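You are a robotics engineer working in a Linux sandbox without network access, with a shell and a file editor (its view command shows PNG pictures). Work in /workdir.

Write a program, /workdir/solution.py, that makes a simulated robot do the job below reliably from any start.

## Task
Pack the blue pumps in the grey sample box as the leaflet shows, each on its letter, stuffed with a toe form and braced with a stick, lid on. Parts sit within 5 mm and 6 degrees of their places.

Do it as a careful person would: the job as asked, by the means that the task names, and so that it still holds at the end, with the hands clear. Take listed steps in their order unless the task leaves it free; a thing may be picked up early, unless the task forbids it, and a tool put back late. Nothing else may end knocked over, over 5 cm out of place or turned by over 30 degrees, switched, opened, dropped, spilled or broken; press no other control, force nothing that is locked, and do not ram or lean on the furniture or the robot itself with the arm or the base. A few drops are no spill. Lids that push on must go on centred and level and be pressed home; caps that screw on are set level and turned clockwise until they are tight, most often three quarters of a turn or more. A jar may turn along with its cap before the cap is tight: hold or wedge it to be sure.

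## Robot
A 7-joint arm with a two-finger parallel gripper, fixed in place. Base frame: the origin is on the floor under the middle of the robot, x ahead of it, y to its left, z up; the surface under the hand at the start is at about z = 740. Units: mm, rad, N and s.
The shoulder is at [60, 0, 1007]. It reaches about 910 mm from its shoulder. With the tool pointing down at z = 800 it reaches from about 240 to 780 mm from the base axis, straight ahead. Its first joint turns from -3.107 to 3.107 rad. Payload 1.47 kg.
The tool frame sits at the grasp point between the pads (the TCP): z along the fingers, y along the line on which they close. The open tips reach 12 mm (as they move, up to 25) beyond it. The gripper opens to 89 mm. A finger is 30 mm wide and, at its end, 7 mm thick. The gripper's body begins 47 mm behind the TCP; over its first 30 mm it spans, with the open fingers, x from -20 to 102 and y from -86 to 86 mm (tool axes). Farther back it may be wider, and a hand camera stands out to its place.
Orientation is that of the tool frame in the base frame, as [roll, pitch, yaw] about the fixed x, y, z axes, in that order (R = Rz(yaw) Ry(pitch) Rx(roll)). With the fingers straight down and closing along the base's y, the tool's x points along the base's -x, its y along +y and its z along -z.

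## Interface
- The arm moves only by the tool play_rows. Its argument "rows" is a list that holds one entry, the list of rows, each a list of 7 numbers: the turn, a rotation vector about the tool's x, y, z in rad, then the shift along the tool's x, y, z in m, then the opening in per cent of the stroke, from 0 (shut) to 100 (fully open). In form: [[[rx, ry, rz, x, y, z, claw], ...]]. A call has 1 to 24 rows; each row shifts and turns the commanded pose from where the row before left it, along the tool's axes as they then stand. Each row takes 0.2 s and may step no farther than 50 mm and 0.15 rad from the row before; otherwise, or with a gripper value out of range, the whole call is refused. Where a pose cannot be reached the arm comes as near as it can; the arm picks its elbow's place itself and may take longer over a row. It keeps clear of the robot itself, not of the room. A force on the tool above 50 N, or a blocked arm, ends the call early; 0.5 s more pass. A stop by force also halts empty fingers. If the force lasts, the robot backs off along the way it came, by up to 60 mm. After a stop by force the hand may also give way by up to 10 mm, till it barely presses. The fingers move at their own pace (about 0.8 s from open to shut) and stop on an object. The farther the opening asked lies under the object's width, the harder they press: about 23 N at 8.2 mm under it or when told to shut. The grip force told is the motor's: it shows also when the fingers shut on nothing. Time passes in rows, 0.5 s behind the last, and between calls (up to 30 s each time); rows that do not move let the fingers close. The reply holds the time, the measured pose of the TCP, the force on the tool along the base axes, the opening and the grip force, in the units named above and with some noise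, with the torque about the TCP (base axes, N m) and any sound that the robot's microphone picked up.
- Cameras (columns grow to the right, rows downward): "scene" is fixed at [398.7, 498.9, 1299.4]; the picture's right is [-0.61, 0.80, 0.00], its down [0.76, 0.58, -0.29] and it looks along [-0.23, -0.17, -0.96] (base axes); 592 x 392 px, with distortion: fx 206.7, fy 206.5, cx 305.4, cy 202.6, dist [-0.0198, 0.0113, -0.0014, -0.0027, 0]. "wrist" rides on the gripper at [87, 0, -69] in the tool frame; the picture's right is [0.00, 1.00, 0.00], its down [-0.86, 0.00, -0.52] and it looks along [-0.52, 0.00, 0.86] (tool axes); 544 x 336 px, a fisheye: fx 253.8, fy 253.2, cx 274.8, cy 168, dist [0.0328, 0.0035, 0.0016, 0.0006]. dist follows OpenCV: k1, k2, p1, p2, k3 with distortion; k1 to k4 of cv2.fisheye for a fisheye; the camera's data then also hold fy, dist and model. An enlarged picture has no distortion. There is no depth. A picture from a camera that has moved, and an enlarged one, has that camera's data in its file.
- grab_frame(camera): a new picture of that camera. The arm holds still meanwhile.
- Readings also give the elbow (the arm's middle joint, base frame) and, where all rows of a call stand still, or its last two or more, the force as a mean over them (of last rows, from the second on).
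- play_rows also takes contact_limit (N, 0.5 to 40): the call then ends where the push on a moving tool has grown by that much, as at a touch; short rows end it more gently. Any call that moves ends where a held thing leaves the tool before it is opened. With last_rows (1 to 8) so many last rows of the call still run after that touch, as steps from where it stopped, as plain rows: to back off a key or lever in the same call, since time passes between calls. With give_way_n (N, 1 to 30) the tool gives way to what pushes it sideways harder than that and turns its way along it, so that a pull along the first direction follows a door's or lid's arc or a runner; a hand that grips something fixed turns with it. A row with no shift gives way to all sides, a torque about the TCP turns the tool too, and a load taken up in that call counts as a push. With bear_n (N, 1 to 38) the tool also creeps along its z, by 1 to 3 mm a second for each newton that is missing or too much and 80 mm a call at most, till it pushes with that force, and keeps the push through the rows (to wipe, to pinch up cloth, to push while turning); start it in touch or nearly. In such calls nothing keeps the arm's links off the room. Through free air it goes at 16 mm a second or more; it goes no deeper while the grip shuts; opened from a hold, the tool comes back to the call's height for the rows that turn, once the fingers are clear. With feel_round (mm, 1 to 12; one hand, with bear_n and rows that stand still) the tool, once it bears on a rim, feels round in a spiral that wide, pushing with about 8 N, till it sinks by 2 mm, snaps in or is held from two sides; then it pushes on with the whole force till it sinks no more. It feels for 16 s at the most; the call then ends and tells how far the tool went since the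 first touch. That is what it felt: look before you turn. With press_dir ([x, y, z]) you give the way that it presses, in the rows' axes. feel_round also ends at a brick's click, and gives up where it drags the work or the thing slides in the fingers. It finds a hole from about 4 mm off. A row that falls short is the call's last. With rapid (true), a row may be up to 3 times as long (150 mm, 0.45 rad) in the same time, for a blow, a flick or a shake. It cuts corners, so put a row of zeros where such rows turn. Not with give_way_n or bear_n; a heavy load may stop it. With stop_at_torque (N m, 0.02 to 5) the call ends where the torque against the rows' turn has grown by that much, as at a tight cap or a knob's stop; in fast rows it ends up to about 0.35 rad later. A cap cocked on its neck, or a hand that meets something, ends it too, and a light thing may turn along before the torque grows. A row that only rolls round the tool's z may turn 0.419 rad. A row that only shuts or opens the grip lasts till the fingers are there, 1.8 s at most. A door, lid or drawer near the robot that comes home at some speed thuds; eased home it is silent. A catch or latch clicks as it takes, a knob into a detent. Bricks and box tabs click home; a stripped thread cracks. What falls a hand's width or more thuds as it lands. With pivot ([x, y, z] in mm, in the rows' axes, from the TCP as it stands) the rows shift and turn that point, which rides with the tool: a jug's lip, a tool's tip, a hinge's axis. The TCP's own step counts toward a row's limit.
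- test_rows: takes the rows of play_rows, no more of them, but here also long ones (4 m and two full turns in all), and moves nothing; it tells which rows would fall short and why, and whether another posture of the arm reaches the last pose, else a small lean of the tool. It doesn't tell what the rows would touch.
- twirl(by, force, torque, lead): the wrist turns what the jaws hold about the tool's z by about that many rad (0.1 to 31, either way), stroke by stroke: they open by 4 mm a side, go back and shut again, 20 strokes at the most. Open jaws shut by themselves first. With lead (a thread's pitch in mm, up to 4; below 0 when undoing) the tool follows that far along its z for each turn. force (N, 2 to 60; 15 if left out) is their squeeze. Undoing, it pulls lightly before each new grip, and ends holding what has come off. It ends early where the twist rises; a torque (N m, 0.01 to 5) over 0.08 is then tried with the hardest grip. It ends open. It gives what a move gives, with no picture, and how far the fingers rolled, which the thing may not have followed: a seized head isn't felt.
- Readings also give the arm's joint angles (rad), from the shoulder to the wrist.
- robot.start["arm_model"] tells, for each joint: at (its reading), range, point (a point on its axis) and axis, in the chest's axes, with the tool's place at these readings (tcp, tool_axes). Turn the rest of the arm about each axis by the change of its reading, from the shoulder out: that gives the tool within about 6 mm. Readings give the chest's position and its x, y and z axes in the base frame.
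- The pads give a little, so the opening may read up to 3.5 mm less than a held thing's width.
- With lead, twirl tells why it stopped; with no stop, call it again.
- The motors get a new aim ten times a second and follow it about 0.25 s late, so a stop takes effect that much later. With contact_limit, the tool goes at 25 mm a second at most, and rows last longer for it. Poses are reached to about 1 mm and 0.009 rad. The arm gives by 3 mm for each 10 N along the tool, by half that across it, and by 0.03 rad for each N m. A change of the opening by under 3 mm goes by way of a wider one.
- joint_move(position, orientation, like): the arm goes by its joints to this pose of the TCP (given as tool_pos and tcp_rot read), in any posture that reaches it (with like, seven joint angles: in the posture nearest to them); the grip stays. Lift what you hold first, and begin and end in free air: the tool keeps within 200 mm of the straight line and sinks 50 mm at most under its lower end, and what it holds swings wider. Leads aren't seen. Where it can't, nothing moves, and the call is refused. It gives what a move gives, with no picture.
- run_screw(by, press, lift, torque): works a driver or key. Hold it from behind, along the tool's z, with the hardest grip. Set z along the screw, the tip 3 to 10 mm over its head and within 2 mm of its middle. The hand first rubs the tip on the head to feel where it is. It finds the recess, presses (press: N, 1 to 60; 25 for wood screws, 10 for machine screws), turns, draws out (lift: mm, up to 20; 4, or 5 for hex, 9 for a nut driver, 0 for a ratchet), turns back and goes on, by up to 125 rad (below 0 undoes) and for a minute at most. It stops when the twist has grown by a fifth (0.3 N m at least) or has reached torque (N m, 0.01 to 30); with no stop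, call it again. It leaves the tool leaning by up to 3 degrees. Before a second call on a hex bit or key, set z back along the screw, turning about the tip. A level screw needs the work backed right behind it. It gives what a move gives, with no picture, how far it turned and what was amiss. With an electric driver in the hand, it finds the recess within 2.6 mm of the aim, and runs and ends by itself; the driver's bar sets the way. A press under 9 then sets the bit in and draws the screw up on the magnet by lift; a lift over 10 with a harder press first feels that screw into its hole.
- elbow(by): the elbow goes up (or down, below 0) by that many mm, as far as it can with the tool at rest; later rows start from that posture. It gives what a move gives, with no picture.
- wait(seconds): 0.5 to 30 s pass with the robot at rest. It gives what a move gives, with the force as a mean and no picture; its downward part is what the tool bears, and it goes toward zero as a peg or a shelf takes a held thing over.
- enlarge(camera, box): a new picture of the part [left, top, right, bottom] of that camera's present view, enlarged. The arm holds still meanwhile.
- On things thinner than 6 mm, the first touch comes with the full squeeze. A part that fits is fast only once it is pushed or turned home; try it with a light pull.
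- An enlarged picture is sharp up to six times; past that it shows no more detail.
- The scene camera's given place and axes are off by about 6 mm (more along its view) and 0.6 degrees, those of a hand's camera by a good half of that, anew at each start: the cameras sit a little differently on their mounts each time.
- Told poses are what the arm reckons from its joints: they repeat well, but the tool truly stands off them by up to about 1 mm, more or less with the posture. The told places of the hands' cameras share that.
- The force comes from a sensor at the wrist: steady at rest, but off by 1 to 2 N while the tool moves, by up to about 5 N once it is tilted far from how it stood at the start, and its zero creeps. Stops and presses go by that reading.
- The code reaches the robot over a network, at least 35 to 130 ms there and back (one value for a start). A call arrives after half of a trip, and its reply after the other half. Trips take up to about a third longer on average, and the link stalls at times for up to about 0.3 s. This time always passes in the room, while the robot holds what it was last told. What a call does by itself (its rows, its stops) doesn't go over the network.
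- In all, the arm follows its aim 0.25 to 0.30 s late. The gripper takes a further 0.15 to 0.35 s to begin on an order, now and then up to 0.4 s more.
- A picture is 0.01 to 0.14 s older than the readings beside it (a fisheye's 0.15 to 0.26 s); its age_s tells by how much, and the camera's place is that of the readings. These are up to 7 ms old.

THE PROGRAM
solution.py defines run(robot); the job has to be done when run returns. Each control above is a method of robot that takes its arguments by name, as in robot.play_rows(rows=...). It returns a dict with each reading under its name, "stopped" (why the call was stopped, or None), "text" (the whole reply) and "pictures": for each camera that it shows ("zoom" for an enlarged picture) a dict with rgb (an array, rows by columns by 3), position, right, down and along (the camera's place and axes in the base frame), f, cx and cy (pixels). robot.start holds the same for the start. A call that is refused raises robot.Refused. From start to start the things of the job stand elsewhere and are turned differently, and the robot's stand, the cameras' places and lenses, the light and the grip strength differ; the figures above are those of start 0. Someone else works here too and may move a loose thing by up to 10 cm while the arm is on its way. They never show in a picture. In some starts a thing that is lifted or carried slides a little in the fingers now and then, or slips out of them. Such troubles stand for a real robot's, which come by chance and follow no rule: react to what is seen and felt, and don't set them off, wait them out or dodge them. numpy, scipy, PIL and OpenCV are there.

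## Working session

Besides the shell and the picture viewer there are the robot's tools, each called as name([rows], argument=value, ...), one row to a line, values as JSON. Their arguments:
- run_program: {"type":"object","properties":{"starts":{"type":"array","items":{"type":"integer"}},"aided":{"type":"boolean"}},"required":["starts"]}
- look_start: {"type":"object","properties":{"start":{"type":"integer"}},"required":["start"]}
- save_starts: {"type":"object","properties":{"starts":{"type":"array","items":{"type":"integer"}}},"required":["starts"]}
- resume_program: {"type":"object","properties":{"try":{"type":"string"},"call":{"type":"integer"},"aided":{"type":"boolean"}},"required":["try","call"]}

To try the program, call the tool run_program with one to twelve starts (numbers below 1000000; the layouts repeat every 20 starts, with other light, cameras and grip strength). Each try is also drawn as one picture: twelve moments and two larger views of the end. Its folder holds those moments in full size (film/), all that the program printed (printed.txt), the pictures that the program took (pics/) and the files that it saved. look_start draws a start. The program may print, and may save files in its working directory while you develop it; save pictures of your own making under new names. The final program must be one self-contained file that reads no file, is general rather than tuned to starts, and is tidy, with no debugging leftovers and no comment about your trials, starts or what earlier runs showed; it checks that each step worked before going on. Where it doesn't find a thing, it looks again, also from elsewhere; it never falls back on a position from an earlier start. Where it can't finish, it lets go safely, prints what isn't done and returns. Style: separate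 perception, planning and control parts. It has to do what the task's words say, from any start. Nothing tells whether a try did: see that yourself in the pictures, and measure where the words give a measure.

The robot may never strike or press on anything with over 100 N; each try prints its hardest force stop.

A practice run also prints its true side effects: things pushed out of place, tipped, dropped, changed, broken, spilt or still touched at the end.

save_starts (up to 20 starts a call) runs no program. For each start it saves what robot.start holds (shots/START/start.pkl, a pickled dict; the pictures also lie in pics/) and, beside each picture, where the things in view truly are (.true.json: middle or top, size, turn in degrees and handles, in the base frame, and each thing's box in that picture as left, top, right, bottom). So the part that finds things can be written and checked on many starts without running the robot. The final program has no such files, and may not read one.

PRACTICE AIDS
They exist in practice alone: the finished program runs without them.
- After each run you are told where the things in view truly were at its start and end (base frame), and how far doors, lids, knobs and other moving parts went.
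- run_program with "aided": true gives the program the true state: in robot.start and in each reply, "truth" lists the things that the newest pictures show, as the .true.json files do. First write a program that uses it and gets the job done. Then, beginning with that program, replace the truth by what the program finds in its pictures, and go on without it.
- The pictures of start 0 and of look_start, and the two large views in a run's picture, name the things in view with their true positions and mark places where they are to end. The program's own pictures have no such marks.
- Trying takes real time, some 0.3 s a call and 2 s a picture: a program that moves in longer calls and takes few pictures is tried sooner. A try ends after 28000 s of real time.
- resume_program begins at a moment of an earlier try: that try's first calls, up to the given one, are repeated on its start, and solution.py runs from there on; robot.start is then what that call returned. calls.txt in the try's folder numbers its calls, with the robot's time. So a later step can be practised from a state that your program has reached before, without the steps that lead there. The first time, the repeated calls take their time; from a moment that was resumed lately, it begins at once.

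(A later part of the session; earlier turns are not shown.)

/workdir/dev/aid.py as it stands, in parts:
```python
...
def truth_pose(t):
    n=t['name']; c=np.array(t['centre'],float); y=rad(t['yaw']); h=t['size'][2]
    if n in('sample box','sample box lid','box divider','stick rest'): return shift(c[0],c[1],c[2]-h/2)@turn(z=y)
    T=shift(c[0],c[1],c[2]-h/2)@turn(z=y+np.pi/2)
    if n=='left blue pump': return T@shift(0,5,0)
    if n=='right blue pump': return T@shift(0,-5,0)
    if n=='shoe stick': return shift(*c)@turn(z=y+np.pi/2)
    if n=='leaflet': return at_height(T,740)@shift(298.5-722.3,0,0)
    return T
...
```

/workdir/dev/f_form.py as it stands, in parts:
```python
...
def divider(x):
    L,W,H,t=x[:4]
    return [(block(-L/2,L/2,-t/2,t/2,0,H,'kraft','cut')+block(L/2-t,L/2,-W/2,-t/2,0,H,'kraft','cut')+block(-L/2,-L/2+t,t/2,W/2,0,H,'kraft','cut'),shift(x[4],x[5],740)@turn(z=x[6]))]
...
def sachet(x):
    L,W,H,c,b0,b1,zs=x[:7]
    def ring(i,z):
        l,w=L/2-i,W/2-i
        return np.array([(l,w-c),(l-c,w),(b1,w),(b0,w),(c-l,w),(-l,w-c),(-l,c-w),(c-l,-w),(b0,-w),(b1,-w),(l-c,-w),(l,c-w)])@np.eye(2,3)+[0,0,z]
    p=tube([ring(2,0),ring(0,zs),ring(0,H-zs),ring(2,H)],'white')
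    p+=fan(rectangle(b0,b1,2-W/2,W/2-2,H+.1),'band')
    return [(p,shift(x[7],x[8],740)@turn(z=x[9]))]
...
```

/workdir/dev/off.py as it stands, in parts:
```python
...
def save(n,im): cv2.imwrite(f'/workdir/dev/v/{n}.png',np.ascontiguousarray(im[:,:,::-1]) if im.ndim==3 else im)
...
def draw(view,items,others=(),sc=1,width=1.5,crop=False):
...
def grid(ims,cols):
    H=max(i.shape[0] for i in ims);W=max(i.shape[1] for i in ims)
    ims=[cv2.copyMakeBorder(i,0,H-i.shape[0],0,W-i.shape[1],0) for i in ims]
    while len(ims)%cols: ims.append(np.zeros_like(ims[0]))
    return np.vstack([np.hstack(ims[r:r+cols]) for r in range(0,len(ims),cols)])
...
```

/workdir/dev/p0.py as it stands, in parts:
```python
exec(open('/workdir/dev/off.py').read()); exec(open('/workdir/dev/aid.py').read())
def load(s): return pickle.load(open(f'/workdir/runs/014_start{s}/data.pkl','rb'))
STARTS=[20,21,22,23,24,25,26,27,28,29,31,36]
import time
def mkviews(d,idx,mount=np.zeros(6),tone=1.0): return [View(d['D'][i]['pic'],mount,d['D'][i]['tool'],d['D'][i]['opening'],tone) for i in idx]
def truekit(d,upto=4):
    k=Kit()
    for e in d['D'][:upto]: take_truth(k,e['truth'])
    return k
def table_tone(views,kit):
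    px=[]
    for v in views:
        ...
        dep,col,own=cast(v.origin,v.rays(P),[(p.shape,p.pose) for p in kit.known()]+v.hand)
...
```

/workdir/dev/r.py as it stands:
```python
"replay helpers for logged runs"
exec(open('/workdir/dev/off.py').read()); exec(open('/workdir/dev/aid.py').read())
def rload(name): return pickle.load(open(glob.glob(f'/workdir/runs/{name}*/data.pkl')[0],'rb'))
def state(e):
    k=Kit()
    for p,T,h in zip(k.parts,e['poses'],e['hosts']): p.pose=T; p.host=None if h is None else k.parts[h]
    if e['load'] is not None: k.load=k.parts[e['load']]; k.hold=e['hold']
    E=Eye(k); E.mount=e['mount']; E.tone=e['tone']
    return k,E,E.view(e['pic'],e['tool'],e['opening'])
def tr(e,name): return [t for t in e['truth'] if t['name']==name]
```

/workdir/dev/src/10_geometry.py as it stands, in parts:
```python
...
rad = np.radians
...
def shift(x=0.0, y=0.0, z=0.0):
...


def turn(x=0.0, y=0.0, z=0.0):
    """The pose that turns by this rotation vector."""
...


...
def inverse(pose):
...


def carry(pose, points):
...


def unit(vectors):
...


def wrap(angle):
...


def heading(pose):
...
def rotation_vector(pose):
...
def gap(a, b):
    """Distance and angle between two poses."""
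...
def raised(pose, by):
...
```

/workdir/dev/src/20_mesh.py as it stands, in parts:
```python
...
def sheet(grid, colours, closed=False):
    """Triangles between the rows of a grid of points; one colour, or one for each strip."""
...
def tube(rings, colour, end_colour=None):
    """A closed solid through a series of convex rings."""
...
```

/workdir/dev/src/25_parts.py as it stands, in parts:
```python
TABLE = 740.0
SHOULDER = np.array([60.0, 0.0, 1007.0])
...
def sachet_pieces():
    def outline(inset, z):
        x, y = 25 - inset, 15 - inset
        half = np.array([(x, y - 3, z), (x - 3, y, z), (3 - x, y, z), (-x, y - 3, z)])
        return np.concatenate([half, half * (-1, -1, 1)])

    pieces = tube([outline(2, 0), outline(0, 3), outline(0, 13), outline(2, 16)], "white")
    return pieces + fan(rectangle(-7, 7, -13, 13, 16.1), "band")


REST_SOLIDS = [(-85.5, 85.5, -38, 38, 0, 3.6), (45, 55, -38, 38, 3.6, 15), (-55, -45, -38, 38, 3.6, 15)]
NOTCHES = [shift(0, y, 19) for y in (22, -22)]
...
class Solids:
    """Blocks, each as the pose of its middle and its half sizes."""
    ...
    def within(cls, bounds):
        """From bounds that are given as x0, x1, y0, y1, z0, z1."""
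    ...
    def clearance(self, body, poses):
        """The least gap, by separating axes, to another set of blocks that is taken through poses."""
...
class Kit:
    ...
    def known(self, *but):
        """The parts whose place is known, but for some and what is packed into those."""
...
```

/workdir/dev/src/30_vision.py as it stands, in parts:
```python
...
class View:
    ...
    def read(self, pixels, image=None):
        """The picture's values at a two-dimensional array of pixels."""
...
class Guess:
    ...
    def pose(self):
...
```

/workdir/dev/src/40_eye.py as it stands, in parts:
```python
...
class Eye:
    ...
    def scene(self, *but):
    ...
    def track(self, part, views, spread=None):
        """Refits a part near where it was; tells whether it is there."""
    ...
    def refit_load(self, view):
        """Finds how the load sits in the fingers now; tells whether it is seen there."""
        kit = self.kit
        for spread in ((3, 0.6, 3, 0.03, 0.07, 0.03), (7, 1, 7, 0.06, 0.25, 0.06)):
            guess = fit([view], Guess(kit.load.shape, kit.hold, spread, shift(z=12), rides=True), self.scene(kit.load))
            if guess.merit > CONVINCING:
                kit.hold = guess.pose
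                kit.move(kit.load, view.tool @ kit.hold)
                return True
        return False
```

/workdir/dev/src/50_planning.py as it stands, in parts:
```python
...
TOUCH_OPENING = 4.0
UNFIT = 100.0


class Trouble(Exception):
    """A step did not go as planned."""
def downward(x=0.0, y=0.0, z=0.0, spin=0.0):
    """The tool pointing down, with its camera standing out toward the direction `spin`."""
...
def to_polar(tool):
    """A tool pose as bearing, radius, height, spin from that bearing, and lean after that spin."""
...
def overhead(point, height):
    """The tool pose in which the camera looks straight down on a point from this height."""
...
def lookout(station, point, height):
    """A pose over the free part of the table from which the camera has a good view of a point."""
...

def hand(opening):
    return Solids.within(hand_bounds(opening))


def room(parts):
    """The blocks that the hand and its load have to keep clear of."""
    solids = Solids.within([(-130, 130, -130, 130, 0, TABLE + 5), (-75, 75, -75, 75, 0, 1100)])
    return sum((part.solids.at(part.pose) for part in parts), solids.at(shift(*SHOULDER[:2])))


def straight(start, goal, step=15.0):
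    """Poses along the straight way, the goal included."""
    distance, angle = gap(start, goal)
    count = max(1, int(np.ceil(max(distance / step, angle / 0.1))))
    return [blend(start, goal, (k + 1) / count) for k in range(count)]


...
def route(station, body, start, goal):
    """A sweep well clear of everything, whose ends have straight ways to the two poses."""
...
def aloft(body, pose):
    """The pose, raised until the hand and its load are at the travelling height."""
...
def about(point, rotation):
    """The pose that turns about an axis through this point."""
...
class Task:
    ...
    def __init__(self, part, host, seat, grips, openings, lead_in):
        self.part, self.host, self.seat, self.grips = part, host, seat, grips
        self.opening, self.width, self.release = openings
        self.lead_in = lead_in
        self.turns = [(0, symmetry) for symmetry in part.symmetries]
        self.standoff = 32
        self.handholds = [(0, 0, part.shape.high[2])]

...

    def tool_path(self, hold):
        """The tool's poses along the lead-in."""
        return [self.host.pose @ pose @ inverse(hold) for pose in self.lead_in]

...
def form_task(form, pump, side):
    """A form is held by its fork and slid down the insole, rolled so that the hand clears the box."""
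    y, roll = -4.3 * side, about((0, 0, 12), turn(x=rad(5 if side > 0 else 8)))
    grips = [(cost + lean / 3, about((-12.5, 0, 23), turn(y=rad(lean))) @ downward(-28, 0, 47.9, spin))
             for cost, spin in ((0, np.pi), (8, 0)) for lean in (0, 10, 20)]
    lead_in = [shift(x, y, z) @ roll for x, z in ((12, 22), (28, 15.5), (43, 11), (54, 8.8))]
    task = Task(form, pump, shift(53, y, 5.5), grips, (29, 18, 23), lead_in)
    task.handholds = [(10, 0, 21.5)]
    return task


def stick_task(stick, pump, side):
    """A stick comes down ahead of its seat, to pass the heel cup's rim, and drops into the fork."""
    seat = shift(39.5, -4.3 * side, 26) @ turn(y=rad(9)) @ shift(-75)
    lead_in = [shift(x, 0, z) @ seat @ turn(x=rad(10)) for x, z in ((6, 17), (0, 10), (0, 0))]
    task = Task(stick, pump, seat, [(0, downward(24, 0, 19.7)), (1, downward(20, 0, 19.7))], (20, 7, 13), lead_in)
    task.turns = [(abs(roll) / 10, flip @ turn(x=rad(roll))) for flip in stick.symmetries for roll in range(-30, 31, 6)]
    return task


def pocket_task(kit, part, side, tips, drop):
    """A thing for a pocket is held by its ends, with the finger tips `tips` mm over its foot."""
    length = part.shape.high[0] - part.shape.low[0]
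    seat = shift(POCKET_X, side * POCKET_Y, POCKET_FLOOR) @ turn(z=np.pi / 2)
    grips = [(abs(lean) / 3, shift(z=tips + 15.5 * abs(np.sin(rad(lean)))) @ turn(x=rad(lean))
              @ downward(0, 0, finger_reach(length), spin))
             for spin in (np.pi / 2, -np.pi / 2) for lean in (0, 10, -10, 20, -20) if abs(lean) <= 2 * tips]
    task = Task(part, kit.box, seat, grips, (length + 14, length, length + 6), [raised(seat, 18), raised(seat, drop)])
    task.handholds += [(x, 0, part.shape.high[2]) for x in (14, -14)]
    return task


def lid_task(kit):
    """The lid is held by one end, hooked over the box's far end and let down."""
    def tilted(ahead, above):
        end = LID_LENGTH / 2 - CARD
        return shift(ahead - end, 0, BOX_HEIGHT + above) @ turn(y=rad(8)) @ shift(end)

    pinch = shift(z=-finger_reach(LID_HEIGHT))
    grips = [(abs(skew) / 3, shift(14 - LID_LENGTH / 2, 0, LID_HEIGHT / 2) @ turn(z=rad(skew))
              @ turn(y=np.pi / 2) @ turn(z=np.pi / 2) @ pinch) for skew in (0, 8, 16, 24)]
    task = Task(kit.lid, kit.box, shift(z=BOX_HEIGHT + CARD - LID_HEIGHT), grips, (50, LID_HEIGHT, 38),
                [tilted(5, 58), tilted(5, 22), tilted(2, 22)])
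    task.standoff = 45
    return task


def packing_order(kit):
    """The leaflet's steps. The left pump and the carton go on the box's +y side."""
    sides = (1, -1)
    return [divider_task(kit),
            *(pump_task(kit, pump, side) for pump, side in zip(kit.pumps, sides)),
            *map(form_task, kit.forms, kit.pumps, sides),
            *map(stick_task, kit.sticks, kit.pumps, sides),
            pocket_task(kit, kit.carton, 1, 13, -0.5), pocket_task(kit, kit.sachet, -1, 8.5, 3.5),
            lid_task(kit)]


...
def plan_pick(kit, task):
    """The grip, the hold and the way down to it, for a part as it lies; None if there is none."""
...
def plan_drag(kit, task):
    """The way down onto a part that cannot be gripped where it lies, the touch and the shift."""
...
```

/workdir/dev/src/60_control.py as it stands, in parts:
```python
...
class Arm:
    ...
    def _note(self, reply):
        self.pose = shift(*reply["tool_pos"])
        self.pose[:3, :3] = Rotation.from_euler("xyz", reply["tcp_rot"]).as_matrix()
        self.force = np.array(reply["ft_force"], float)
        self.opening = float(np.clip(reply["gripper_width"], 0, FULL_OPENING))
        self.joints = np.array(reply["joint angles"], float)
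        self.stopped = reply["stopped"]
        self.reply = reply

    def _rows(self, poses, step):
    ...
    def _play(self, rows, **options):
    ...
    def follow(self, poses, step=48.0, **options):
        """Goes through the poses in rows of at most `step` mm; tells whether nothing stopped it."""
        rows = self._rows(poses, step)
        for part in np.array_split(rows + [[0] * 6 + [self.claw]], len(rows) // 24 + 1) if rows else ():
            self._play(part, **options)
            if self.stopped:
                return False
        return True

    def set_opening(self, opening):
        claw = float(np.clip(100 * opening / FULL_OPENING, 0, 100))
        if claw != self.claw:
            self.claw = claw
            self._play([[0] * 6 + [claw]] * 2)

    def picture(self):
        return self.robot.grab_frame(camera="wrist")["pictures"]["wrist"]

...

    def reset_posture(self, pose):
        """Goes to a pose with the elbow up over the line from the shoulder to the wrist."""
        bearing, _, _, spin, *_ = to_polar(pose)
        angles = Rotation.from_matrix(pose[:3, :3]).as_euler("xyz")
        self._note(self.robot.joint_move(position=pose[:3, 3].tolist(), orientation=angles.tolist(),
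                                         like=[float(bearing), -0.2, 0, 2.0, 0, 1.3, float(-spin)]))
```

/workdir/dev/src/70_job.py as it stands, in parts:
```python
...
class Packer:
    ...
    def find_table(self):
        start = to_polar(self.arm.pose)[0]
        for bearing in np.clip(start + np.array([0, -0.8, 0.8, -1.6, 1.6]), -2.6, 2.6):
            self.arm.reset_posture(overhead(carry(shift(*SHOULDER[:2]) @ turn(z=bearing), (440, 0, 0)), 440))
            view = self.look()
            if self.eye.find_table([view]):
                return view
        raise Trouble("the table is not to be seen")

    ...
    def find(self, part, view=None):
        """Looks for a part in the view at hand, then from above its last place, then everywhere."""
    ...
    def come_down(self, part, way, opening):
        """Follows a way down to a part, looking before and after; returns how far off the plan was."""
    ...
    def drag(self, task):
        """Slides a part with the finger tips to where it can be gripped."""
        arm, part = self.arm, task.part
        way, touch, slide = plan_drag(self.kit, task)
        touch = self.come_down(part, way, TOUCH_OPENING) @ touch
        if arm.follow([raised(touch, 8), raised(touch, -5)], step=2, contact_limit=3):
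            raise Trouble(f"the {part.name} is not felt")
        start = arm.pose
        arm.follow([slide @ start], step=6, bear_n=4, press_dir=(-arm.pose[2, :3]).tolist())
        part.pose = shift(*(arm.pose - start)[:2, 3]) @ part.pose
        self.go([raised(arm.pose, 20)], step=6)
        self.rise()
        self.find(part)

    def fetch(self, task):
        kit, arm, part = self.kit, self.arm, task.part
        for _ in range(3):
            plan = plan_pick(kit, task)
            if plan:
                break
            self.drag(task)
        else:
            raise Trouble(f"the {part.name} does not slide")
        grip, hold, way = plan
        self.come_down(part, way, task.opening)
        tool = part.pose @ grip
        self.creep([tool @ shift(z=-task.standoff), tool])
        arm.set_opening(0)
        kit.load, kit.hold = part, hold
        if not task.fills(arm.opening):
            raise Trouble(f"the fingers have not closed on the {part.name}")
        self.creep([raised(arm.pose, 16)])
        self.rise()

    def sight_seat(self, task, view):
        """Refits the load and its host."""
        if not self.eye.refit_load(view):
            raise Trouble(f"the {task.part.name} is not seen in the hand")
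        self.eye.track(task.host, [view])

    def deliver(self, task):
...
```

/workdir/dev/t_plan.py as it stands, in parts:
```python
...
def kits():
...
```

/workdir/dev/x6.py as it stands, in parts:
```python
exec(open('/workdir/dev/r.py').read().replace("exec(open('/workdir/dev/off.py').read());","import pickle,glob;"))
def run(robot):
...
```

View /workdir/runs/017_start20/film.png

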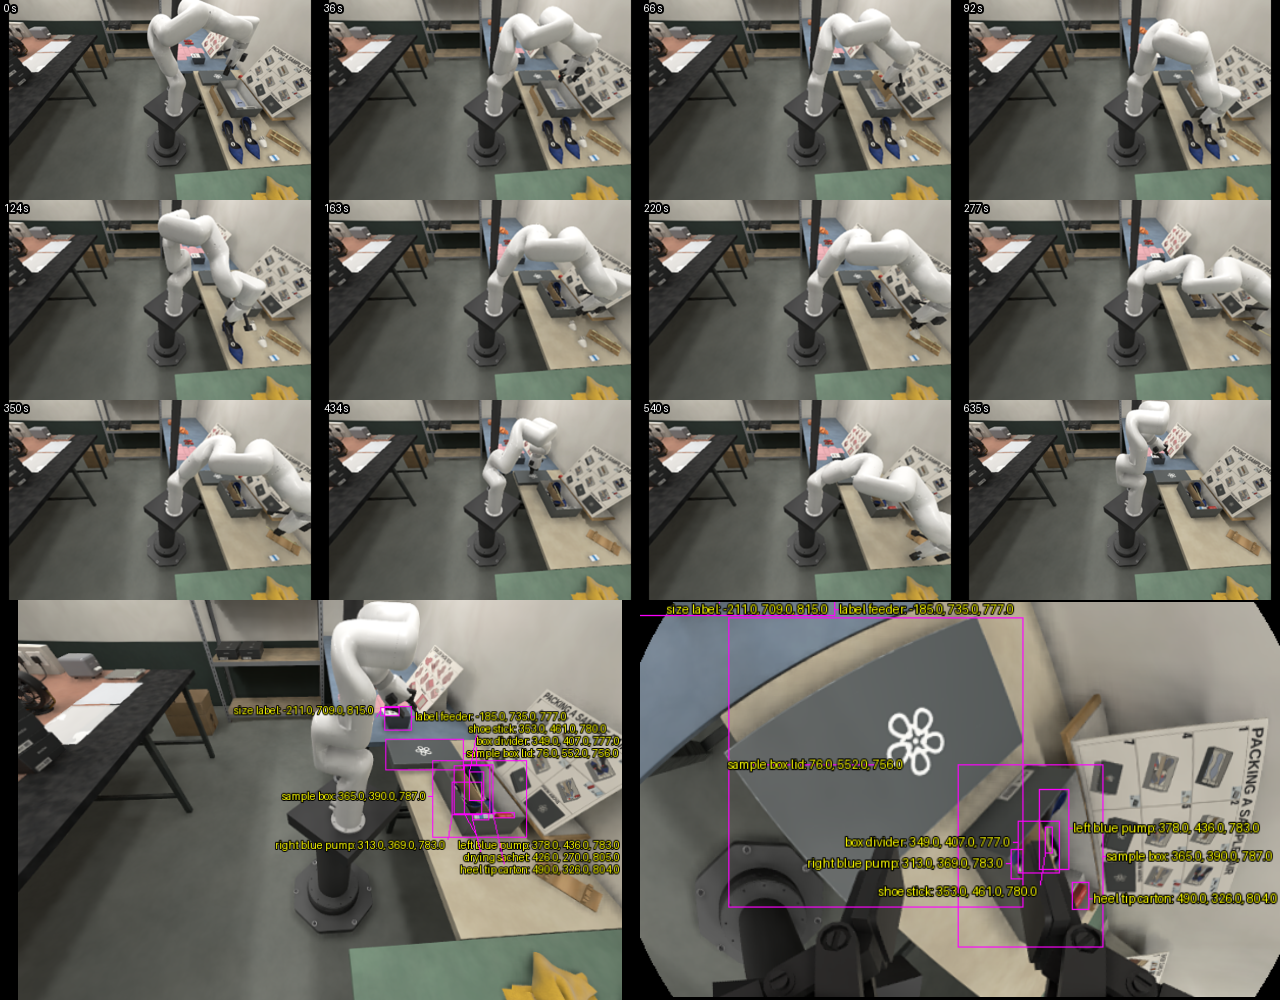

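```bash
cd /workdir; python3 - <<'E'
exec(open('/workdir/dev/r.py').read())
ims=[]
for s in range(20):
    st=pickle.load(open(f'shots/{s}/start.pkl','rb')); c=st['pictures']['scene']
    j=json.load(open(glob.glob(f'shots/{s}/pics/*scene.true.json')[0])); j=j if isinstance(j,list) else j['things']
    b=[t for t in j if t['name']=='sample box']
    print(s,b[0]['yaw'] if b else None,np.round(c['position']),st['tool_pos'],end=' | ' if s%2==0 else '\n')
    x,y=np.meshgrid(np.arange(-300,300,2.5),np.arange(300,-300,-2.5)); P=np.stack([x,y,0*x+740],-1)
    R=np.array([c['right'],c['down'],c['along']]); L=(P-c['position'])@R.T; u=L[...,:2]/L[...,2:]*c['f']+[c['cx'],c['cy']]
    im=cv2.remap(np.asarray(c['rgb']),u[...,0].astype('f'),u[...,1].astype('f'),cv2.INTER_LINEAR); im=np.clip(im*1.7,0,255).astype(np.uint8)
    for g in range(0,240,40): im[g,::4]=(255,0,0); im[::4,g]=(255,0,0)
    cv2.putText(im,str(s),(4,16),0,.5,(255,255,0)); ims.append(im)
save('a',grid(ims[:10],5))
print(st['arm_model'])
E
```

```text
0 -45.0 [ 399.  499. 1299.] [56.9, 354.7, 1047.0] | 1 -90.0 [  54.  498. 1461.] [366.1, -284.0, 1094.6]
2 -84.0 [ 221. -646. 1460.] [458.5, 62.5, 1045.8] | 3 -86.0 [ 223.  498. 1460.] [403.5, -227.3, 1062.3]
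4 -52.0 [ 221. -495. 1462.] [329.4, 309.7, 1026.5] | 5 -50.0 [ 400. -495. 1462.] [294.5, 370.0, 1053.0]
6 -82.0 [  52.  496. 1301.] [437.7, 83.1, 1012.3] | 7 -43.0 [ 398. -496. 1461.] [208.6, 452.5, 1105.5]
8 -40.0 [ 222.  499. 1460.] [519.5, -50.0, 1009.1] | 9 -89.0 [ 221. -496. 1301.] [471.6, -176.0, 1081.3]
10 -46.0 [  53.  500. 1300.] [429.8, 129.8, 1046.5] | 11 -97.0 [ 223. -497. 1301.] [372.7, -275.5, 1070.4]
12 -41.0 [ 219.  647. 1460.] [239.4, 269.7, 1043.1] | 13 -49.0 [ 401. -495. 1303.] [179.3, 492.9, 1043.1]
14 -44.0 [ 221. -496. 1461.] [316.1, 351.5, 1009.1] | 15 -44.0 [  53.  650. 1460.] [122.4, 384.6, 1028.9]
16 -90.0 [ 400. -497. 1300.] [425.9, -135.1, 1050.9] | 17 -41.0 [ 401. -495. 1462.] [383.5, 80.2, 1100.7]
18 -43.0 [  52.  501. 1300.] [387.6, 253.0, 1086.0] | 19 -94.0 [ 223. -498. 1301.] [390.8, -74.3, 1068.8]
{'at': [-1.69576, -1.04318, 0.84806, 2.12965, 0.72606, 1.78966, 2.15426], 'range': [[-3.05433, 3.05433], [-2.02458, 2.05949], [-3.05433, 3.05433], [-0.05236, 3.15905], [-3.05433, 3.05433], [-1.65806, 3.10669], [-3.05433, 3.05433]], 'point': [[60.0, 0.0, 0.0], [60.0, 0.0, 0.0], [91.5, 251.2, 147.5], [128.4, 228.9, 177.5], [348.9, -10.9, 308.6], [348.9, -10.9, 308.6], [390.8, -74.4, 211.6]], 'axis': [[0.0, 0.0, 1.0], [0.9922, -0.1246, 0.0], [0.1077, 0.8573, 0.5034], [0.7034, 0.2922, -0.648], [0.5386, -0.814, 0.2176], [0.834, 0.5518, -0.0001], [0.0002, -0.0005, -1.0]], 'slides': [False, False, False, False, False, False, False], 'tcp': [390.9, -74.4, 61.9], 'tool_axes': [[-1.0, -0.0011, -0.0002], [-0.0011, 1.0, -0.0005], [0.0002, -0.0005, -1.0]]}
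```

View /workdir/dev/v/a.png

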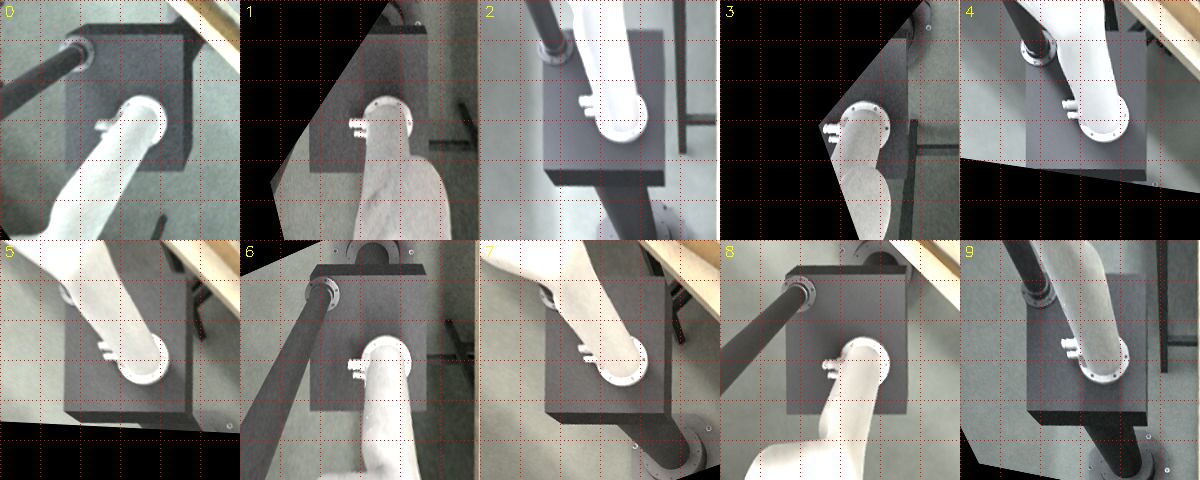

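```bash
cd /workdir
cat > dev/kin.py <<'E'
import pickle
AM=pickle.load(open('/workdir/shots/19/start.pkl','rb'))['arm_model']
def fk(q):
    T=shift(0,0,1007); P=[];A=[]
    for qi,at,p,a in zip(q,AM['at'],AM['point'],AM['axis']):
        P.append(carry(T,p)); A.append(T[:3,:3]@unit(a)); T=T@about(p,turn(*unit(a)*(qi-at)))
    E=shift(*AM['tcp']); E[:3,:3]=Rotation.from_matrix(np.array(AM['tool_axes']).T).as_matrix()
    return T@E,np.array(P),np.array(A)
def ik(goal,q,fix=None,n=60):
    q=np.array(q,float)
    for _ in range(n):
        T,P,A=fk(q); J=np.vstack([np.cross(A,T[:3,3]-P).T/300,A.T]); e=np.r_[(goal[:3,3]-T[:3,3])/300,rotation_vector(goal@inverse(T))]
        if fix is not None: J[:,fix]=0
        if np.linalg.norm(e)<1e-4: return q
        d=J.T@np.linalg.solve(J@J.T+1e-4*np.eye(6),e); q+=d/max(1,np.abs(d).max()/.3)
    return None
def mast_gap(q):
    T,P,A=fk(q); f0=P[4]-A[4]*342.5*np.sign((P[4]-P[3])@A[4])
    segs=[(P[1],P[3]),(f0,P[4]),(P[4],P[6]),(P[6]-40*T[:3,2],T[:3,3]-60*T[:3,2])]
    return np.array([np.hypot(*(np.linspace(a,b,30)[:,:2]-(-102,168)).T).min() for a,b in segs])
E
python3 - <<'E'
exec(open('/workdir/dev/r.py').read()); exec(open('/workdir/dev/kin.py').read())
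np.set_printoptions(precision=0)
for q in ([113,-6,3,132,-56,55,40],[165,-7,-44,133,-65,63,45],[113,-6,3,132,-55,55,39]): print(fk(rad(q))[0][:3,3],mast_gap(rad(q)))
S=shift(210.3,210.3,740)@turn(z=np.pi/4)
rng=np.random.default_rng(0); R=np.array(AM['range'])
for y in (290,340):
  for sk in (-16,0,16):
    G=S@shift(-4,y,16)@turn(z=rad(sk))@turn(y=np.pi/2)@turn(z=np.pi/2)@shift(z=-24.5-45)
    sol=[]
    for _ in range(150):
        q=ik(G,rng.uniform(R[:,0],R[:,1])*.8)
        if q is None: continue
        q=wrap(q)
        if q[1]<0: q=wrap(q*[1,-1,1,1,1,1,1]+[np.pi,0,np.pi,0,0,0,0])
        if np.all(q>R[:,0]+.05) and np.all(q<R[:,1]-.05) and fk(q)[1][3][2]>1000: sol.append(q)
    print('y',y,'skew',sk,len(sol))
    for sg in (1,-1):
        s=[q for q in sol if np.sign(q[5])==sg and (inverse(S)@shift(*fk(q)[1][3]))[0,3]>-255]
        for q in sorted(s,key=lambda q:-mast_gap(q).min())[:2]: print('   ',np.degrees(q),mast_gap(q),carry(inverse(S),fk(q)[1][3]),carry(inverse(S),fk(q)[1][4]))
E
```

```text
[-22. 469. 975.] [212.  71. 141. 212.]
[-26. 460. 968.] [215.  71. 133. 200.]
[-23. 467. 973.] [212.  71. 141. 212.]
y 290 skew -16 32
    [  88.   82.   58.  116. -107.  148.   82.] [141. 142. 163. 163.] [-71. 192. 279.] [-311.  367.   91.]
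    [  90.   80.   57.  116. -104.  145.   83.] [136. 144. 163. 163.] [-78. 196. 291.] [-311.  368.   91.]
y 290 skew 0 25
    [  99.   62.   43.  132. -101.  128.   88.] [107.  94.  98.  99.] [-122.  203.  369.] [-320.  288.   92.]
    [  97.   64.   45.  132. -103.  130.   88.] [115.  93.  98.  99.] [-111.  201.  361.] [-320.  287.   92.]
y 290 skew 16 43
    [ 111.   51.   29.  146. -106.  115.   95.] [67. 44. 31. 28.] [-176.  203.  416.] [-310.  210.   92.]
    [ 115.   50.   27.  146. -105.  113.   96.] [55. 47. 31. 28.] [-190.  204.  422.] [-310.  211.   92.]
y 340 skew -16 31
    [  92.   86.   60.  107. -116.  149.   72.] [129. 162. 211. 211.] [-86. 203. 263.] [-315.  404.   88.]
    [104.  71.  45. 105. -96. 131.  78.] [ 91. 161. 212. 211.] [-137.  224.  329.] [-313.  411.   90.]
y 340 skew 0 29
    [  95.   69.   49.  124. -110.  134.   79.] [119. 118. 143. 149.] [-103.  203.  338.] [-320.  325.   91.]
    [  95.   70.   49.  124. -110.  134.   79.] [120. 118. 143. 149.] [-102.  203.  337.] [-320.  325.   91.]
y 340 skew 16 28
    [ 109.   52.   31.  139. -110.  115.   88.] [75. 70. 74. 78.] [-167.  203.  410.] [-307.  250.   92.]
    [ 109.   52.   31.  139. -110.  115.   88.] [75. 70. 74. 78.] [-167.  203.  410.] [-307.  250.   92.]
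```

```bash
cd /workdir; python3 - <<'E'
exec(open('/workdir/dev/r.py').read())
D=rload('016_start20'); ims=[]
for i in (58,59,60,63,64,3,41,35):
    k,E,v=state(D[i]); nm='drying sachet' if i not in(41,35) else None
    if nm: p=truth_pose(tr(D[i],nm)[0]); print(i,tr(D[i],nm)[0]); s=k.sachet.shape
    else: f=k.forms[i==41]; p=f.pose; s=f.shape
    ims.append(draw(v,[(s,p)],v.hand,sc=4,crop=300))
save('a',grid(ims,4))
E
```

```text
58 {'name': 'drying sachet', 'centre': [700.0, 94.0, 748.0], 'size': [30.0, 50.0, 16.0], 'yaw': -37.0, 'tilt': 0, 'foot_top_z': [740.0, 756.0]}
59 {'name': 'drying sachet', 'centre': [700.0, 94.0, 748.0], 'size': [30.0, 50.0, 16.0], 'yaw': -37.0, 'tilt': 0, 'foot_top_z': [740.0, 756.0]}
60 {'name': 'drying sachet', 'centre': [430.0, 267.0, 860.0], 'size': [30.0, 50.0, 16.0], 'yaw': -45.0, 'tilt': 1, 'foot_top_z': [852.0, 868.0]}
63 {'name': 'drying sachet', 'centre': [426.0, 270.0, 805.0], 'size': [30.0, 50.0, 16.0], 'yaw': -47.0, 'tilt': 22, 'foot_top_z': [792.0, 818.0]}
64 {'name': 'drying sachet', 'centre': [426.0, 270.0, 805.0], 'size': [30.0, 50.0, 16.0], 'yaw': -47.0, 'tilt': 22, 'foot_top_z': [792.0, 818.0]}
3 {'name': 'drying sachet', 'centre': [700.0, 94.0, 748.0], 'size': [30.0, 50.0, 16.0], 'yaw': -37.0, 'tilt': 0, 'foot_top_z': [740.0, 756.0]}
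```

View /workdir/dev/v/a.png

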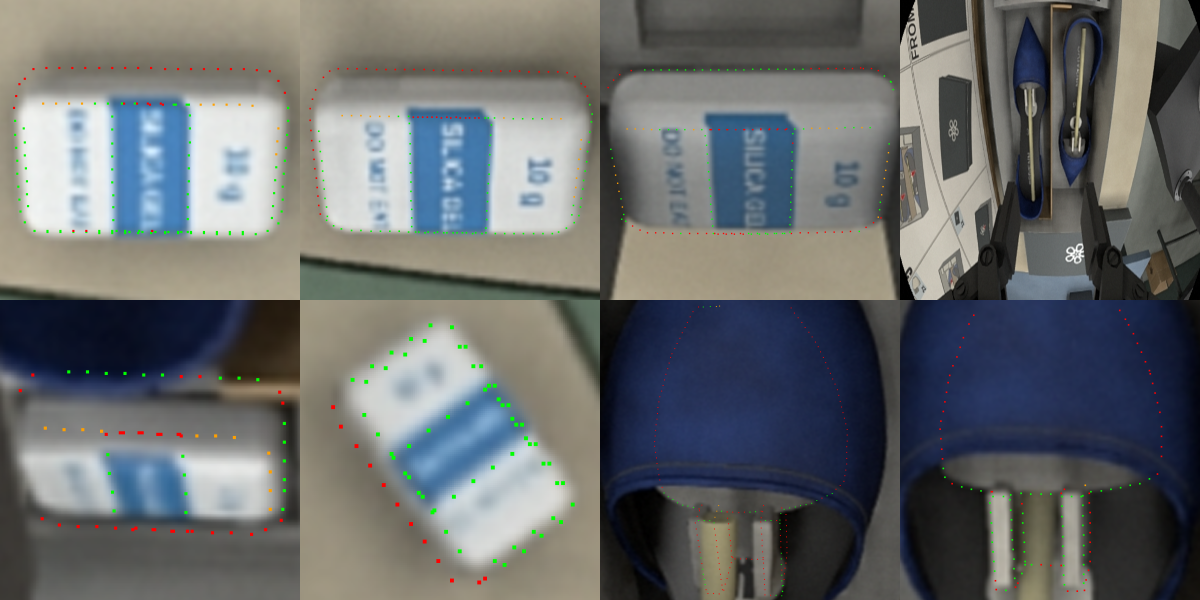

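```bash
cd /workdir; python3 - <<'E'
p='dev/src/25_parts.py'; s=open(p).read()
old=s[s.index("    pieces = tube([outline(2, 0)"):s.index("REST_SOLIDS =")]
new='''    rings = [outline(2.5, 0), outline(0, 4), outline(0, 13), outline(2.5, 16)]
    band = [[(x, y, z) for y, z in ((-14.6, 13.7), (-12.5, 16.1), (12.5, 16.1), (14.6, 13.7))] for x in (-7, 7)]
    return tube(rings, "white") + sheet(band, "band")


'''
s=s.replace(old,new); open(p,'w').write(s)
p='dev/src/50_planning.py'; s=open(p).read()
old=s[s.index("    solids = Solids.within([(-130, 130"):s.index("def straight(")]
new='''    return sum((part.solids.at(part.pose) for part in parts), Solids.within(ROBOT_SOLIDS))


'''
s=s.replace(old,new)
s=s.replace('''UNFIT = 100.0
''','''UNFIT = 100.0
# The stand's plate, the arm's foot, and the mast on the plate with room for the forearm round it.
ROBOT_SOLIDS = [(-135, 165, -130, 215, 0, TABLE), (-15, 135, -75, 75, 0, 1100), (-147, -57, 123, 213, 0, 1600)]
''')
s=s.replace('''def hand(opening):''','''def upright_posture(tool):
    """Joint angles, roughly, with the elbow up over the line from the shoulder to the wrist."""
    bearing, _, _, spin, *_ = to_polar(tool)
    return [bearing, -0.2, 0, 2.0, 0, 1.3, -spin]


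def level_posture(tool):
    """Joint angles, roughly, for a level tool at the robot's left, with the elbow ahead of the mast."""
    return [np.arctan2(tool[1, 2], tool[0, 2]) + 0.9, 0.75, 0.8, 2.25, -1.7, 1.9, 1.5]


def hand(opening):''')
s=s.replace('''        self.standoff = 32
''','''        self.standoff, self.posture, self.guides = 32, None, [host]
''').replace("    task.standoff = 45\n","    task.standoff, task.posture = 45, level_posture\n")
s=s.replace('''    y, roll = -4.3 * side, about((0, 0, 12), turn(x=rad(5 if side > 0 else 8)))
''','''    y, angle = -4.3 * side, rad(5 if side > 0 else 8)
    roll = about((30, 0, 0), turn(z=-0.45 * angle)) @ about((0, 0, 12), turn(x=angle))
''')
old=s[s.index("def stick_task("):s.index("def pocket_task(")]
new='''class Bracing(Task):
    """A stick comes down ahead of its seat, to pass the heel cup's rim, and drops into the fork."""

    def __init__(self, stick, form, pump, side):
        seat = shift(39.5, -4.3 * side, 26) @ turn(y=rad(9)) @ shift(-75)
        lead_in = [shift(x, 0, z) @ seat @ turn(x=rad(10)) for x, z in ((6, 17), (0, 10), (0, 0))]
        grips = [(0, downward(24, 0, 19.7)), (1, downward(20, 0, 19.7))]
        super().__init__(stick, pump, seat, grips, (20, 7, 13), lead_in)
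        self.turns = [(abs(roll) / 10, flip @ turn(x=rad(roll)))
                      for flip in stick.symmetries for roll in range(-30, 31, 6)]
        self.guides = [pump, form]

    def aim(self):
        """The pump's frame, turned about the stick's rear end so that the stick points at the fork."""
        pump, form = self.guides
        rear, fork = carry(self.seat, (-75, 0, 0)), carry(inverse(pump.pose) @ form.pose, (-20, 0, 25))
        return pump.pose @ about(rear, turn(z=np.clip((fork - rear)[1] / 140, -0.05, 0.05)))


'''
s=s.replace(old,new).replace("*map(stick_task, kit.sticks, kit.pumps, sides)","*map(Bracing, kit.sticks, kit.forms, kit.pumps, sides)")
s=s.replace('''    def tool_path(self, hold):
        """The tool's poses along the lead-in."""
        return [self.host.pose @ pose''','''    def aim(self):
        return self.host.pose

    def tool_path(self, hold):
        """The tool's poses along the lead-in."""
        return [self.aim() @ pose''')
open(p,'w').write(s)

p='dev/src/60_control.py'; s=open(p).read()
old=s[s.index("    def reset_posture("):]
new='''    def swing(self, pose, posture):
        """Goes to a pose by the joints, into the posture nearest to this one."""
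        angles = Rotation.from_matrix(pose[:3, :3]).as_euler("xyz")
        try:
            self._note(self.robot.joint_move(position=pose[:3, 3].tolist(), orientation=angles.tolist(),
                                             like=[float(angle) for angle in posture]))
        except self.robot.Refused as refusal:
            raise Trouble(f"the arm cannot swing there: {refusal}") from None


'''
s=s.replace(old,new)
s=s.replace('''            if self.stopped:
                return False
        return True
''','''            if self.stopped:
                return False
        distance, angle = gap(self.pose, poses[-1])
        if distance > 7 or angle > 0.06:
            raise Trouble("the arm falls short")
        return True

    def wipe(self, goal, force):
        """Builds up a downward push on what the tool touches, and keeps it on the way to the goal."""
        rows = [[0] * 6 + [self.claw]] * 6 + self._rows([goal], max(6, gap(self.pose, goal)[0] / 17))
        self._play(rows, bear_n=force, press_dir=(-self.pose[2, :3]).tolist())
''')
open(p,'w').write(s)

p='dev/src/70_job.py'; s=open(p).read()
s=s.replace('''            self.arm.reset_posture(overhead(carry(shift(*SHOULDER[:2]) @ turn(z=bearing), (440, 0, 0)), 440))
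''','''            pose = overhead(carry(shift(*SHOULDER[:2]) @ turn(z=bearing), (440, 0, 0)), 440)
            self.arm.swing(pose, upright_posture(pose))
''').replace("-2.6, 2.6)","-2.0, 1.7)")
s=s.replace('''        arm.follow([slide @ start], step=6, bear_n=4, press_dir=(-arm.pose[2, :3]).tolist())
''','''        arm.wipe(slide @ start, 4)
''')
s=s.replace('''        self.come_down(part, way, task.opening)
''','''        if task.posture and arm.pose[2, 2] < -0.3:
            self.find(part)
            arm.swing(raised(way[0], 80), task.posture(way[0]))
        self.come_down(part, way, task.opening)
''')
s=s.replace('''        self.eye.track(task.host, [view])
''','''        for guide in task.guides:
            self.eye.track(guide, [view])
''')
open(p,'w').write(s)
p='dev/src/40_eye.py'; s=open(p).read()
s=s.replace("((3, 0.6, 3, 0.03, 0.07, 0.03), (7, 1, 7, 0.06, 0.25, 0.06))","((0.7, 0.6, 3, 0.03, 0.04, 0.03), (5, 1, 7, 0.06, 0.25, 0.06))")
open(p,'w').write(s)
E
cat > dev/t_lid.py <<'E'
exec(open('/workdir/dev/t_plan.py').read().split('for s,k in kits():')[0]); exec(open('/workdir/dev/kin.py').read())
for s,k in kits():
    task=lid_task(k); p=k.lid; k.divider.pose=None; S=inverse(k.station.pose)
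    try:
        way,touch,sl=plan_drag(k,task); p.pose=sl@p.pose; g,h,way=plan_pick(k,task)
        L=lookout(k.station,p.pose[:3,3],380); q0=ik(L,upright_posture(L)); H=raised(way[0],80); q1=ik(H,level_posture(H)); q=q1; G=[]
        for T in straight(H,way[2])+straight(way[2],p.pose@g): q=ik(T,q); G.append(mast_gap(q).min())
        path=[q0+(q1-q0)*t for t in np.linspace(0,1,20)]
        print(s,round(np.degrees(heading(k.station.pose))),(S@p.pose)[:2,3],f'skew {np.degrees(np.arctan2(g[1,2],g[0,2])):.0f}',np.degrees(q1),np.degrees(q),f'mast {min(G):.0f} swing mast {min(mast_gap(x).min() for x in path):.0f} clr {room(k.known()).clearance(hand(50),[fk(x)[0] for x in path]):.0f}')
    except Trouble as e: print(s,e)
E
python3 dev/t_lid.py
```

```text
20 45 [134. 337.] skew 0 [ 87.  11.  62. 137. -84. 107.  54.] [ 104.   58.   35.  124. -103.  118.   81.] mast 4 swing mast 3 clr 33
21 0 [137. 351.] skew 0 [ 38. -11.  67. 149. -74.  89.  53.] [  58.   57.   36.  134. -103.  120.   87.] mast 94 swing mast 78 clr 40
22 0 [130. 322.] skew 0 [ 42.  13.  67. 137. -76. 114.  57.] [ 60.  59.  37. 125. -93. 121.  86.] mast 157 swing mast 146 clr 40
23 0 [135. 309.] skew 0 [ 41. -22.  66. 154. -67.  83.  50.] [ 57.  56.  37. 137. -99. 121.  92.] mast 60 swing mast 55 clr 39
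24 45 [ 78. 360.] skew 16 [ 92. -10.  62. 149. -82.  85.  54.] [ 110.   55.   35.  134. -110.  118.   84.] mast 6 swing mast 6 clr -5
25 45 [136. 356.] skew 8 [ 88.   7.  60. 139. -88. 100.  53.] [ 105.   57.   34.  125. -109.  116.   79.] mast 7 swing mast 4 clr 34
26 0 [137. 343.] skew 0 [ 39.   4.  68. 141. -77. 104.  55.] [ 59.  57.  36. 128. -98. 119.  86.] mast 137 swing mast 121 clr 40
27 45 [134. 326.] skew 0 [ 87.  11.  63. 137. -83. 108.  55.] [ 104.   58.   35.  124. -102.  118.   82.] mast 4 swing mast 4 clr 30
28 45 [136. 349.] skew 0 [ 89.  14.  61. 134. -85. 109.  54.] [ 105.   59.   35.  122. -103.  118.   79.] mast 3 swing mast 2 clr 40
29 0 [132. 353.] skew 8 [ 48.   9.  57. 137. -92.  98.  53.] [  63.   57.   33.  123. -113.  114.   76.] mast 156 swing mast 146 clr 40
31 0 [127. 304.] skew 0 [ 70.  38.  57. 109. -81. 137.  57.] [ 76.  69.  40. 101. -89. 128.  78.] mast 168 swing mast 172 clr 40
36 0 [132. 314.] skew 0 [ 39.   7.  69. 140. -74. 109.  57.] [ 59.  58.  37. 128. -94. 120.  88.] mast 142 swing mast 127 clr 40
10 45 [137. 349.] skew 0 [ 85.   1.  63. 143. -84.  96.  54.] [ 103.   56.   34.  129. -107.  117.   82.] mast 6 swing mast 2 clr 17
12 45 [133. 350.] skew 0 [ 86.   5.  63. 141. -84. 100.  54.] [ 104.   57.   34.  127. -106.  117.   81.] mast 1 swing mast 4 clr 23
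13 45 [125. 310.] skew 0 [ 91.  21.  62. 130. -82. 119.  56.] [105.  61.  37. 119. -96. 121.  81.] mast 21 swing mast 11 clr 40
14 45 [132. 345.] skew 0 [ 86.   6.  63. 140. -83. 102.  54.] [ 104.   57.   35.  127. -105.  117.   82.] mast 3 swing mast 5 clr 23
15 45 [137. 325.] skew 0 [ 85.   8.  64. 139. -82. 104.  55.] [ 103.   57.   35.  126. -103.  118.   82.] mast 6 swing mast 1 clr 23
17 45 [135. 367.] skew 0 [ 89.  12.  60. 136. -87. 105.  53.] [ 105.   58.   34.  123. -106.  117.   79.] mast 6 swing mast 3 clr 40
18 45 [137. 362.] skew 0 [ 87.   8.  61. 139. -86. 102.  54.] [ 104.   57.   34.  125. -107.  117.   80.] mast 4 swing mast 3 clr 34
19 0 [129. 344.] skew 0 [ 40.   2.  69. 142. -76. 103.  55.] [ 60.  57.  36. 129. -98. 120.  87.] mast 127 swing mast 110 clr 40
```

```bash
cd /workdir; cat > dev/t_lid2.py <<'E'
exec(open('/workdir/dev/t_plan.py').read().split('for s,k in kits():')[0]); exec(open('/workdir/dev/kin.py').read())
C=[]
for s,k in kits():
    task=lid_task(k); p=k.lid; k.divider.pose=None
    way,touch,sl=plan_drag(k,task); p.pose=sl@p.pose; g,h,way=plan_pick(k,task)
    L=lookout(k.station,p.pose[:3,3],380); C.append((s,k,g,h,way,ik(L,upright_posture(L)),task))
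def trial(like,up,verbose=False):
    W=[]
    for s,k,g,h,way,q0,task in C:
        H=raised(way[0],up); q=q1=ik(H,np.array(like)+np.eye(7)[0]*heading(k.station.pose)); G=[]
        if q is None: return
        for T in straight(H,way[2],40)+straight(way[2],k.lid.pose@g,40): q=ik(T,q); G.append(mast_gap(q).min())
        qg=q; body=hand(32)+k.lid.solids.at(h); up_=aloft(body,k.lid.pose@g); tp=task.tool_path(h); G2=[]; E=[]
        for T in straight(k.lid.pose@g,up_,40)+route(k.station,body,up_,aloft(body,tp[0]))+tp if verbose else []:
            q=ik(T,q); G2.append(mast_gap(q).min()); E.append(fk(q)[1][3][2]-740)
        path=[q0+(q1-q0)*t for t in np.linspace(0,1,12)]
        W.append((min(G),min(mast_gap(x).min() for x in path),room(k.known()).clearance(hand(50),[fk(x)[0] for x in path]),fk(qg)[1][3][2]-740,np.degrees(qg[1])))
        if verbose: print(s,np.degrees(q1),np.degrees(qg),np.degrees(q),np.array(W[-1][:4]),round(min(G2)),round(min(E)))
    print(np.degrees(like),up,np.min(W,0),np.max(W,0)[-1])
if __name__=='__main__':
  for like in ([25,55,85,135,-85,135,60],[35,60,80,135,-90,135,55],[35,75,85,130,-90,150,50],[30,45,80,135,-80,125,55],[40,65,70,130,-95,140,60]):
    for up in (0,50): trial(rad(like),up)
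E
python3 dev/t_lid2.py
```

```text
[ 25.  55.  85. 135. -85. 135.  60.] 0 [ 46.  32. -47. 305.  66.] 76.19526089398259
[ 25.  55.  85. 135. -85. 135.  60.] 50 [ 26.  12. -48. 303.  65.] 76.46502474792904
[ 35.  60.  80. 135. -90. 135.  55.] 0 [ 46.  33. -49. 299.  66.] 77.38931346109973
[ 35.  60.  80. 135. -90. 135.  55.] 50 [ 27.  13. -49. 298.  66.] 77.7930563207869
[ 35.  75.  85. 130. -90. 150.  50.] 0 [ 45.  35. -61. 269.  73.] 84.36874596395606
[ 35.  75.  85. 130. -90. 150.  50.] 50 [ 31.  21. -56. 266.  73.] 84.93859243016419
[ 30.  45.  80. 135. -80. 125.  55.] 0 [ 41.  23. -37. 323.  61.] 71.95500535830011
[ 30.  45.  80. 135. -80. 125.  55.] 50 [ 13.   5. -37. 321.  59.] 72.20811817505663
[ 40.  65.  70. 130. -95. 140.  60.] 0 [ 46.  33. -50. 288.  67.] 80.1188308301244
[ 40.  65.  70. 130. -95. 140.  60.] 50 [ 28.  14. -49. 284.  67.] 80.9293281501021
```

```bash
cd /workdir; cat > /tmp/t.py <<'E'
__name__='x'; exec(open('/workdir/dev/t_lid2.py').read())
like=rad([35,60,80,135,-90,135,55])
for s,k,g,h,way,q0,task in C:
    S=inverse(k.station.pose)
    q1=ik(way[0],like+np.eye(7)[0]*heading(k.station.pose)); q2=q1
    for T in straight(way[0],way[2],40): q2=ik(T,q2)
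    path=[q0+(q1-q0)*t for t in np.linspace(0,1,12)]
    if s in (20,21,23,24,25,27,10,12,13,17): print(s,(S@way[0])[:3,3],np.degrees(q1),mast_gap(q1),mast_gap(q2),'wr',carry(S,fk(q1)[1][4]),'sw',np.min([mast_gap(x) for x in path],0),round(room(k.known()).clearance(hand(50),[fk(x)[0] for x in path])),np.min([fk(x)[0][2,3]-740 for x in path]).round())
E
python3 /tmp/t.py
```

```text
20 [-84. 340. 189.] [  79.   52.   75.  136. -103.  139.   64.] [158.  82. 139. 152.] [122. 120. 148. 152.] wr [-331.  311.  257.] sw [144.  82. 125. 134.] 10 75.0
21 [-81. 339. 189.] [ 30.  50.  80. 146. -98. 140.  69.] [233. 151. 151. 207.] [227. 170. 170. 207.] wr [-326.  299.  260.] sw [221. 151. 151. 207.] 9 75.0
23 [-83. 305. 189.] [ 28.  50.  83. 150. -92. 142.  75.] [233. 133. 133. 184.] [227. 153. 153. 184.] wr [-330.  281.  262.] sw [217. 133. 133. 184.] 7 81.0
24 [-137.  340.  189.] [  79.   49.   80.  148. -108.  136.   63.] [157.  33. 106. 113.] [106.  83. 111. 113.] wr [-365.  239.  257.] sw [136.  33.  74.  80.] -49 71.0
25 [-82. 358. 189.] [  77.   51.   75.  139. -110.  136.   60.] [165.  73. 129. 151.] [127. 111. 141. 151.] wr [-324.  298.  255.] sw [146.  73. 119. 134.] 8 69.0
27 [-84. 334. 189.] [  79.   52.   75.  136. -101.  140.   65.] [159.  81. 137. 149.] [123. 120. 145. 149.] wr [-331.  310.  258.] sw [145.  81. 122. 130.] 6 77.0
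10 [-81. 334. 189.] [  75.   50.   77.  142. -106.  137.   63.] [170.  62. 113. 131.] [130. 101. 125. 131.] wr [-325.  282.  256.] sw [149.  62. 104. 116.] -10 67.0
12 [-85. 339. 189.] [  77.   51.   76.  140. -105.  137.   63.] [165.  68. 123. 139.] [126. 107. 133. 139.] wr [-329.  291.  257.] sw [147.  68. 112. 122.] -3 69.0
13 [-91. 340. 189.] [ 85.  54.  72. 128. -97. 143.  67.] [143. 102. 166. 170.] [113. 139. 170. 170.] wr [-339.  344.  259.] sw [137.  93. 141. 146.] 16 89.0
17 [-83. 359. 189.] [  80.   52.   74.  135. -107.  137.   61.] [158.  84. 143. 162.] [122. 121. 154. 162.] wr [-328.  313.  255.] sw [142.  84. 132. 145.] 14 69.0
```

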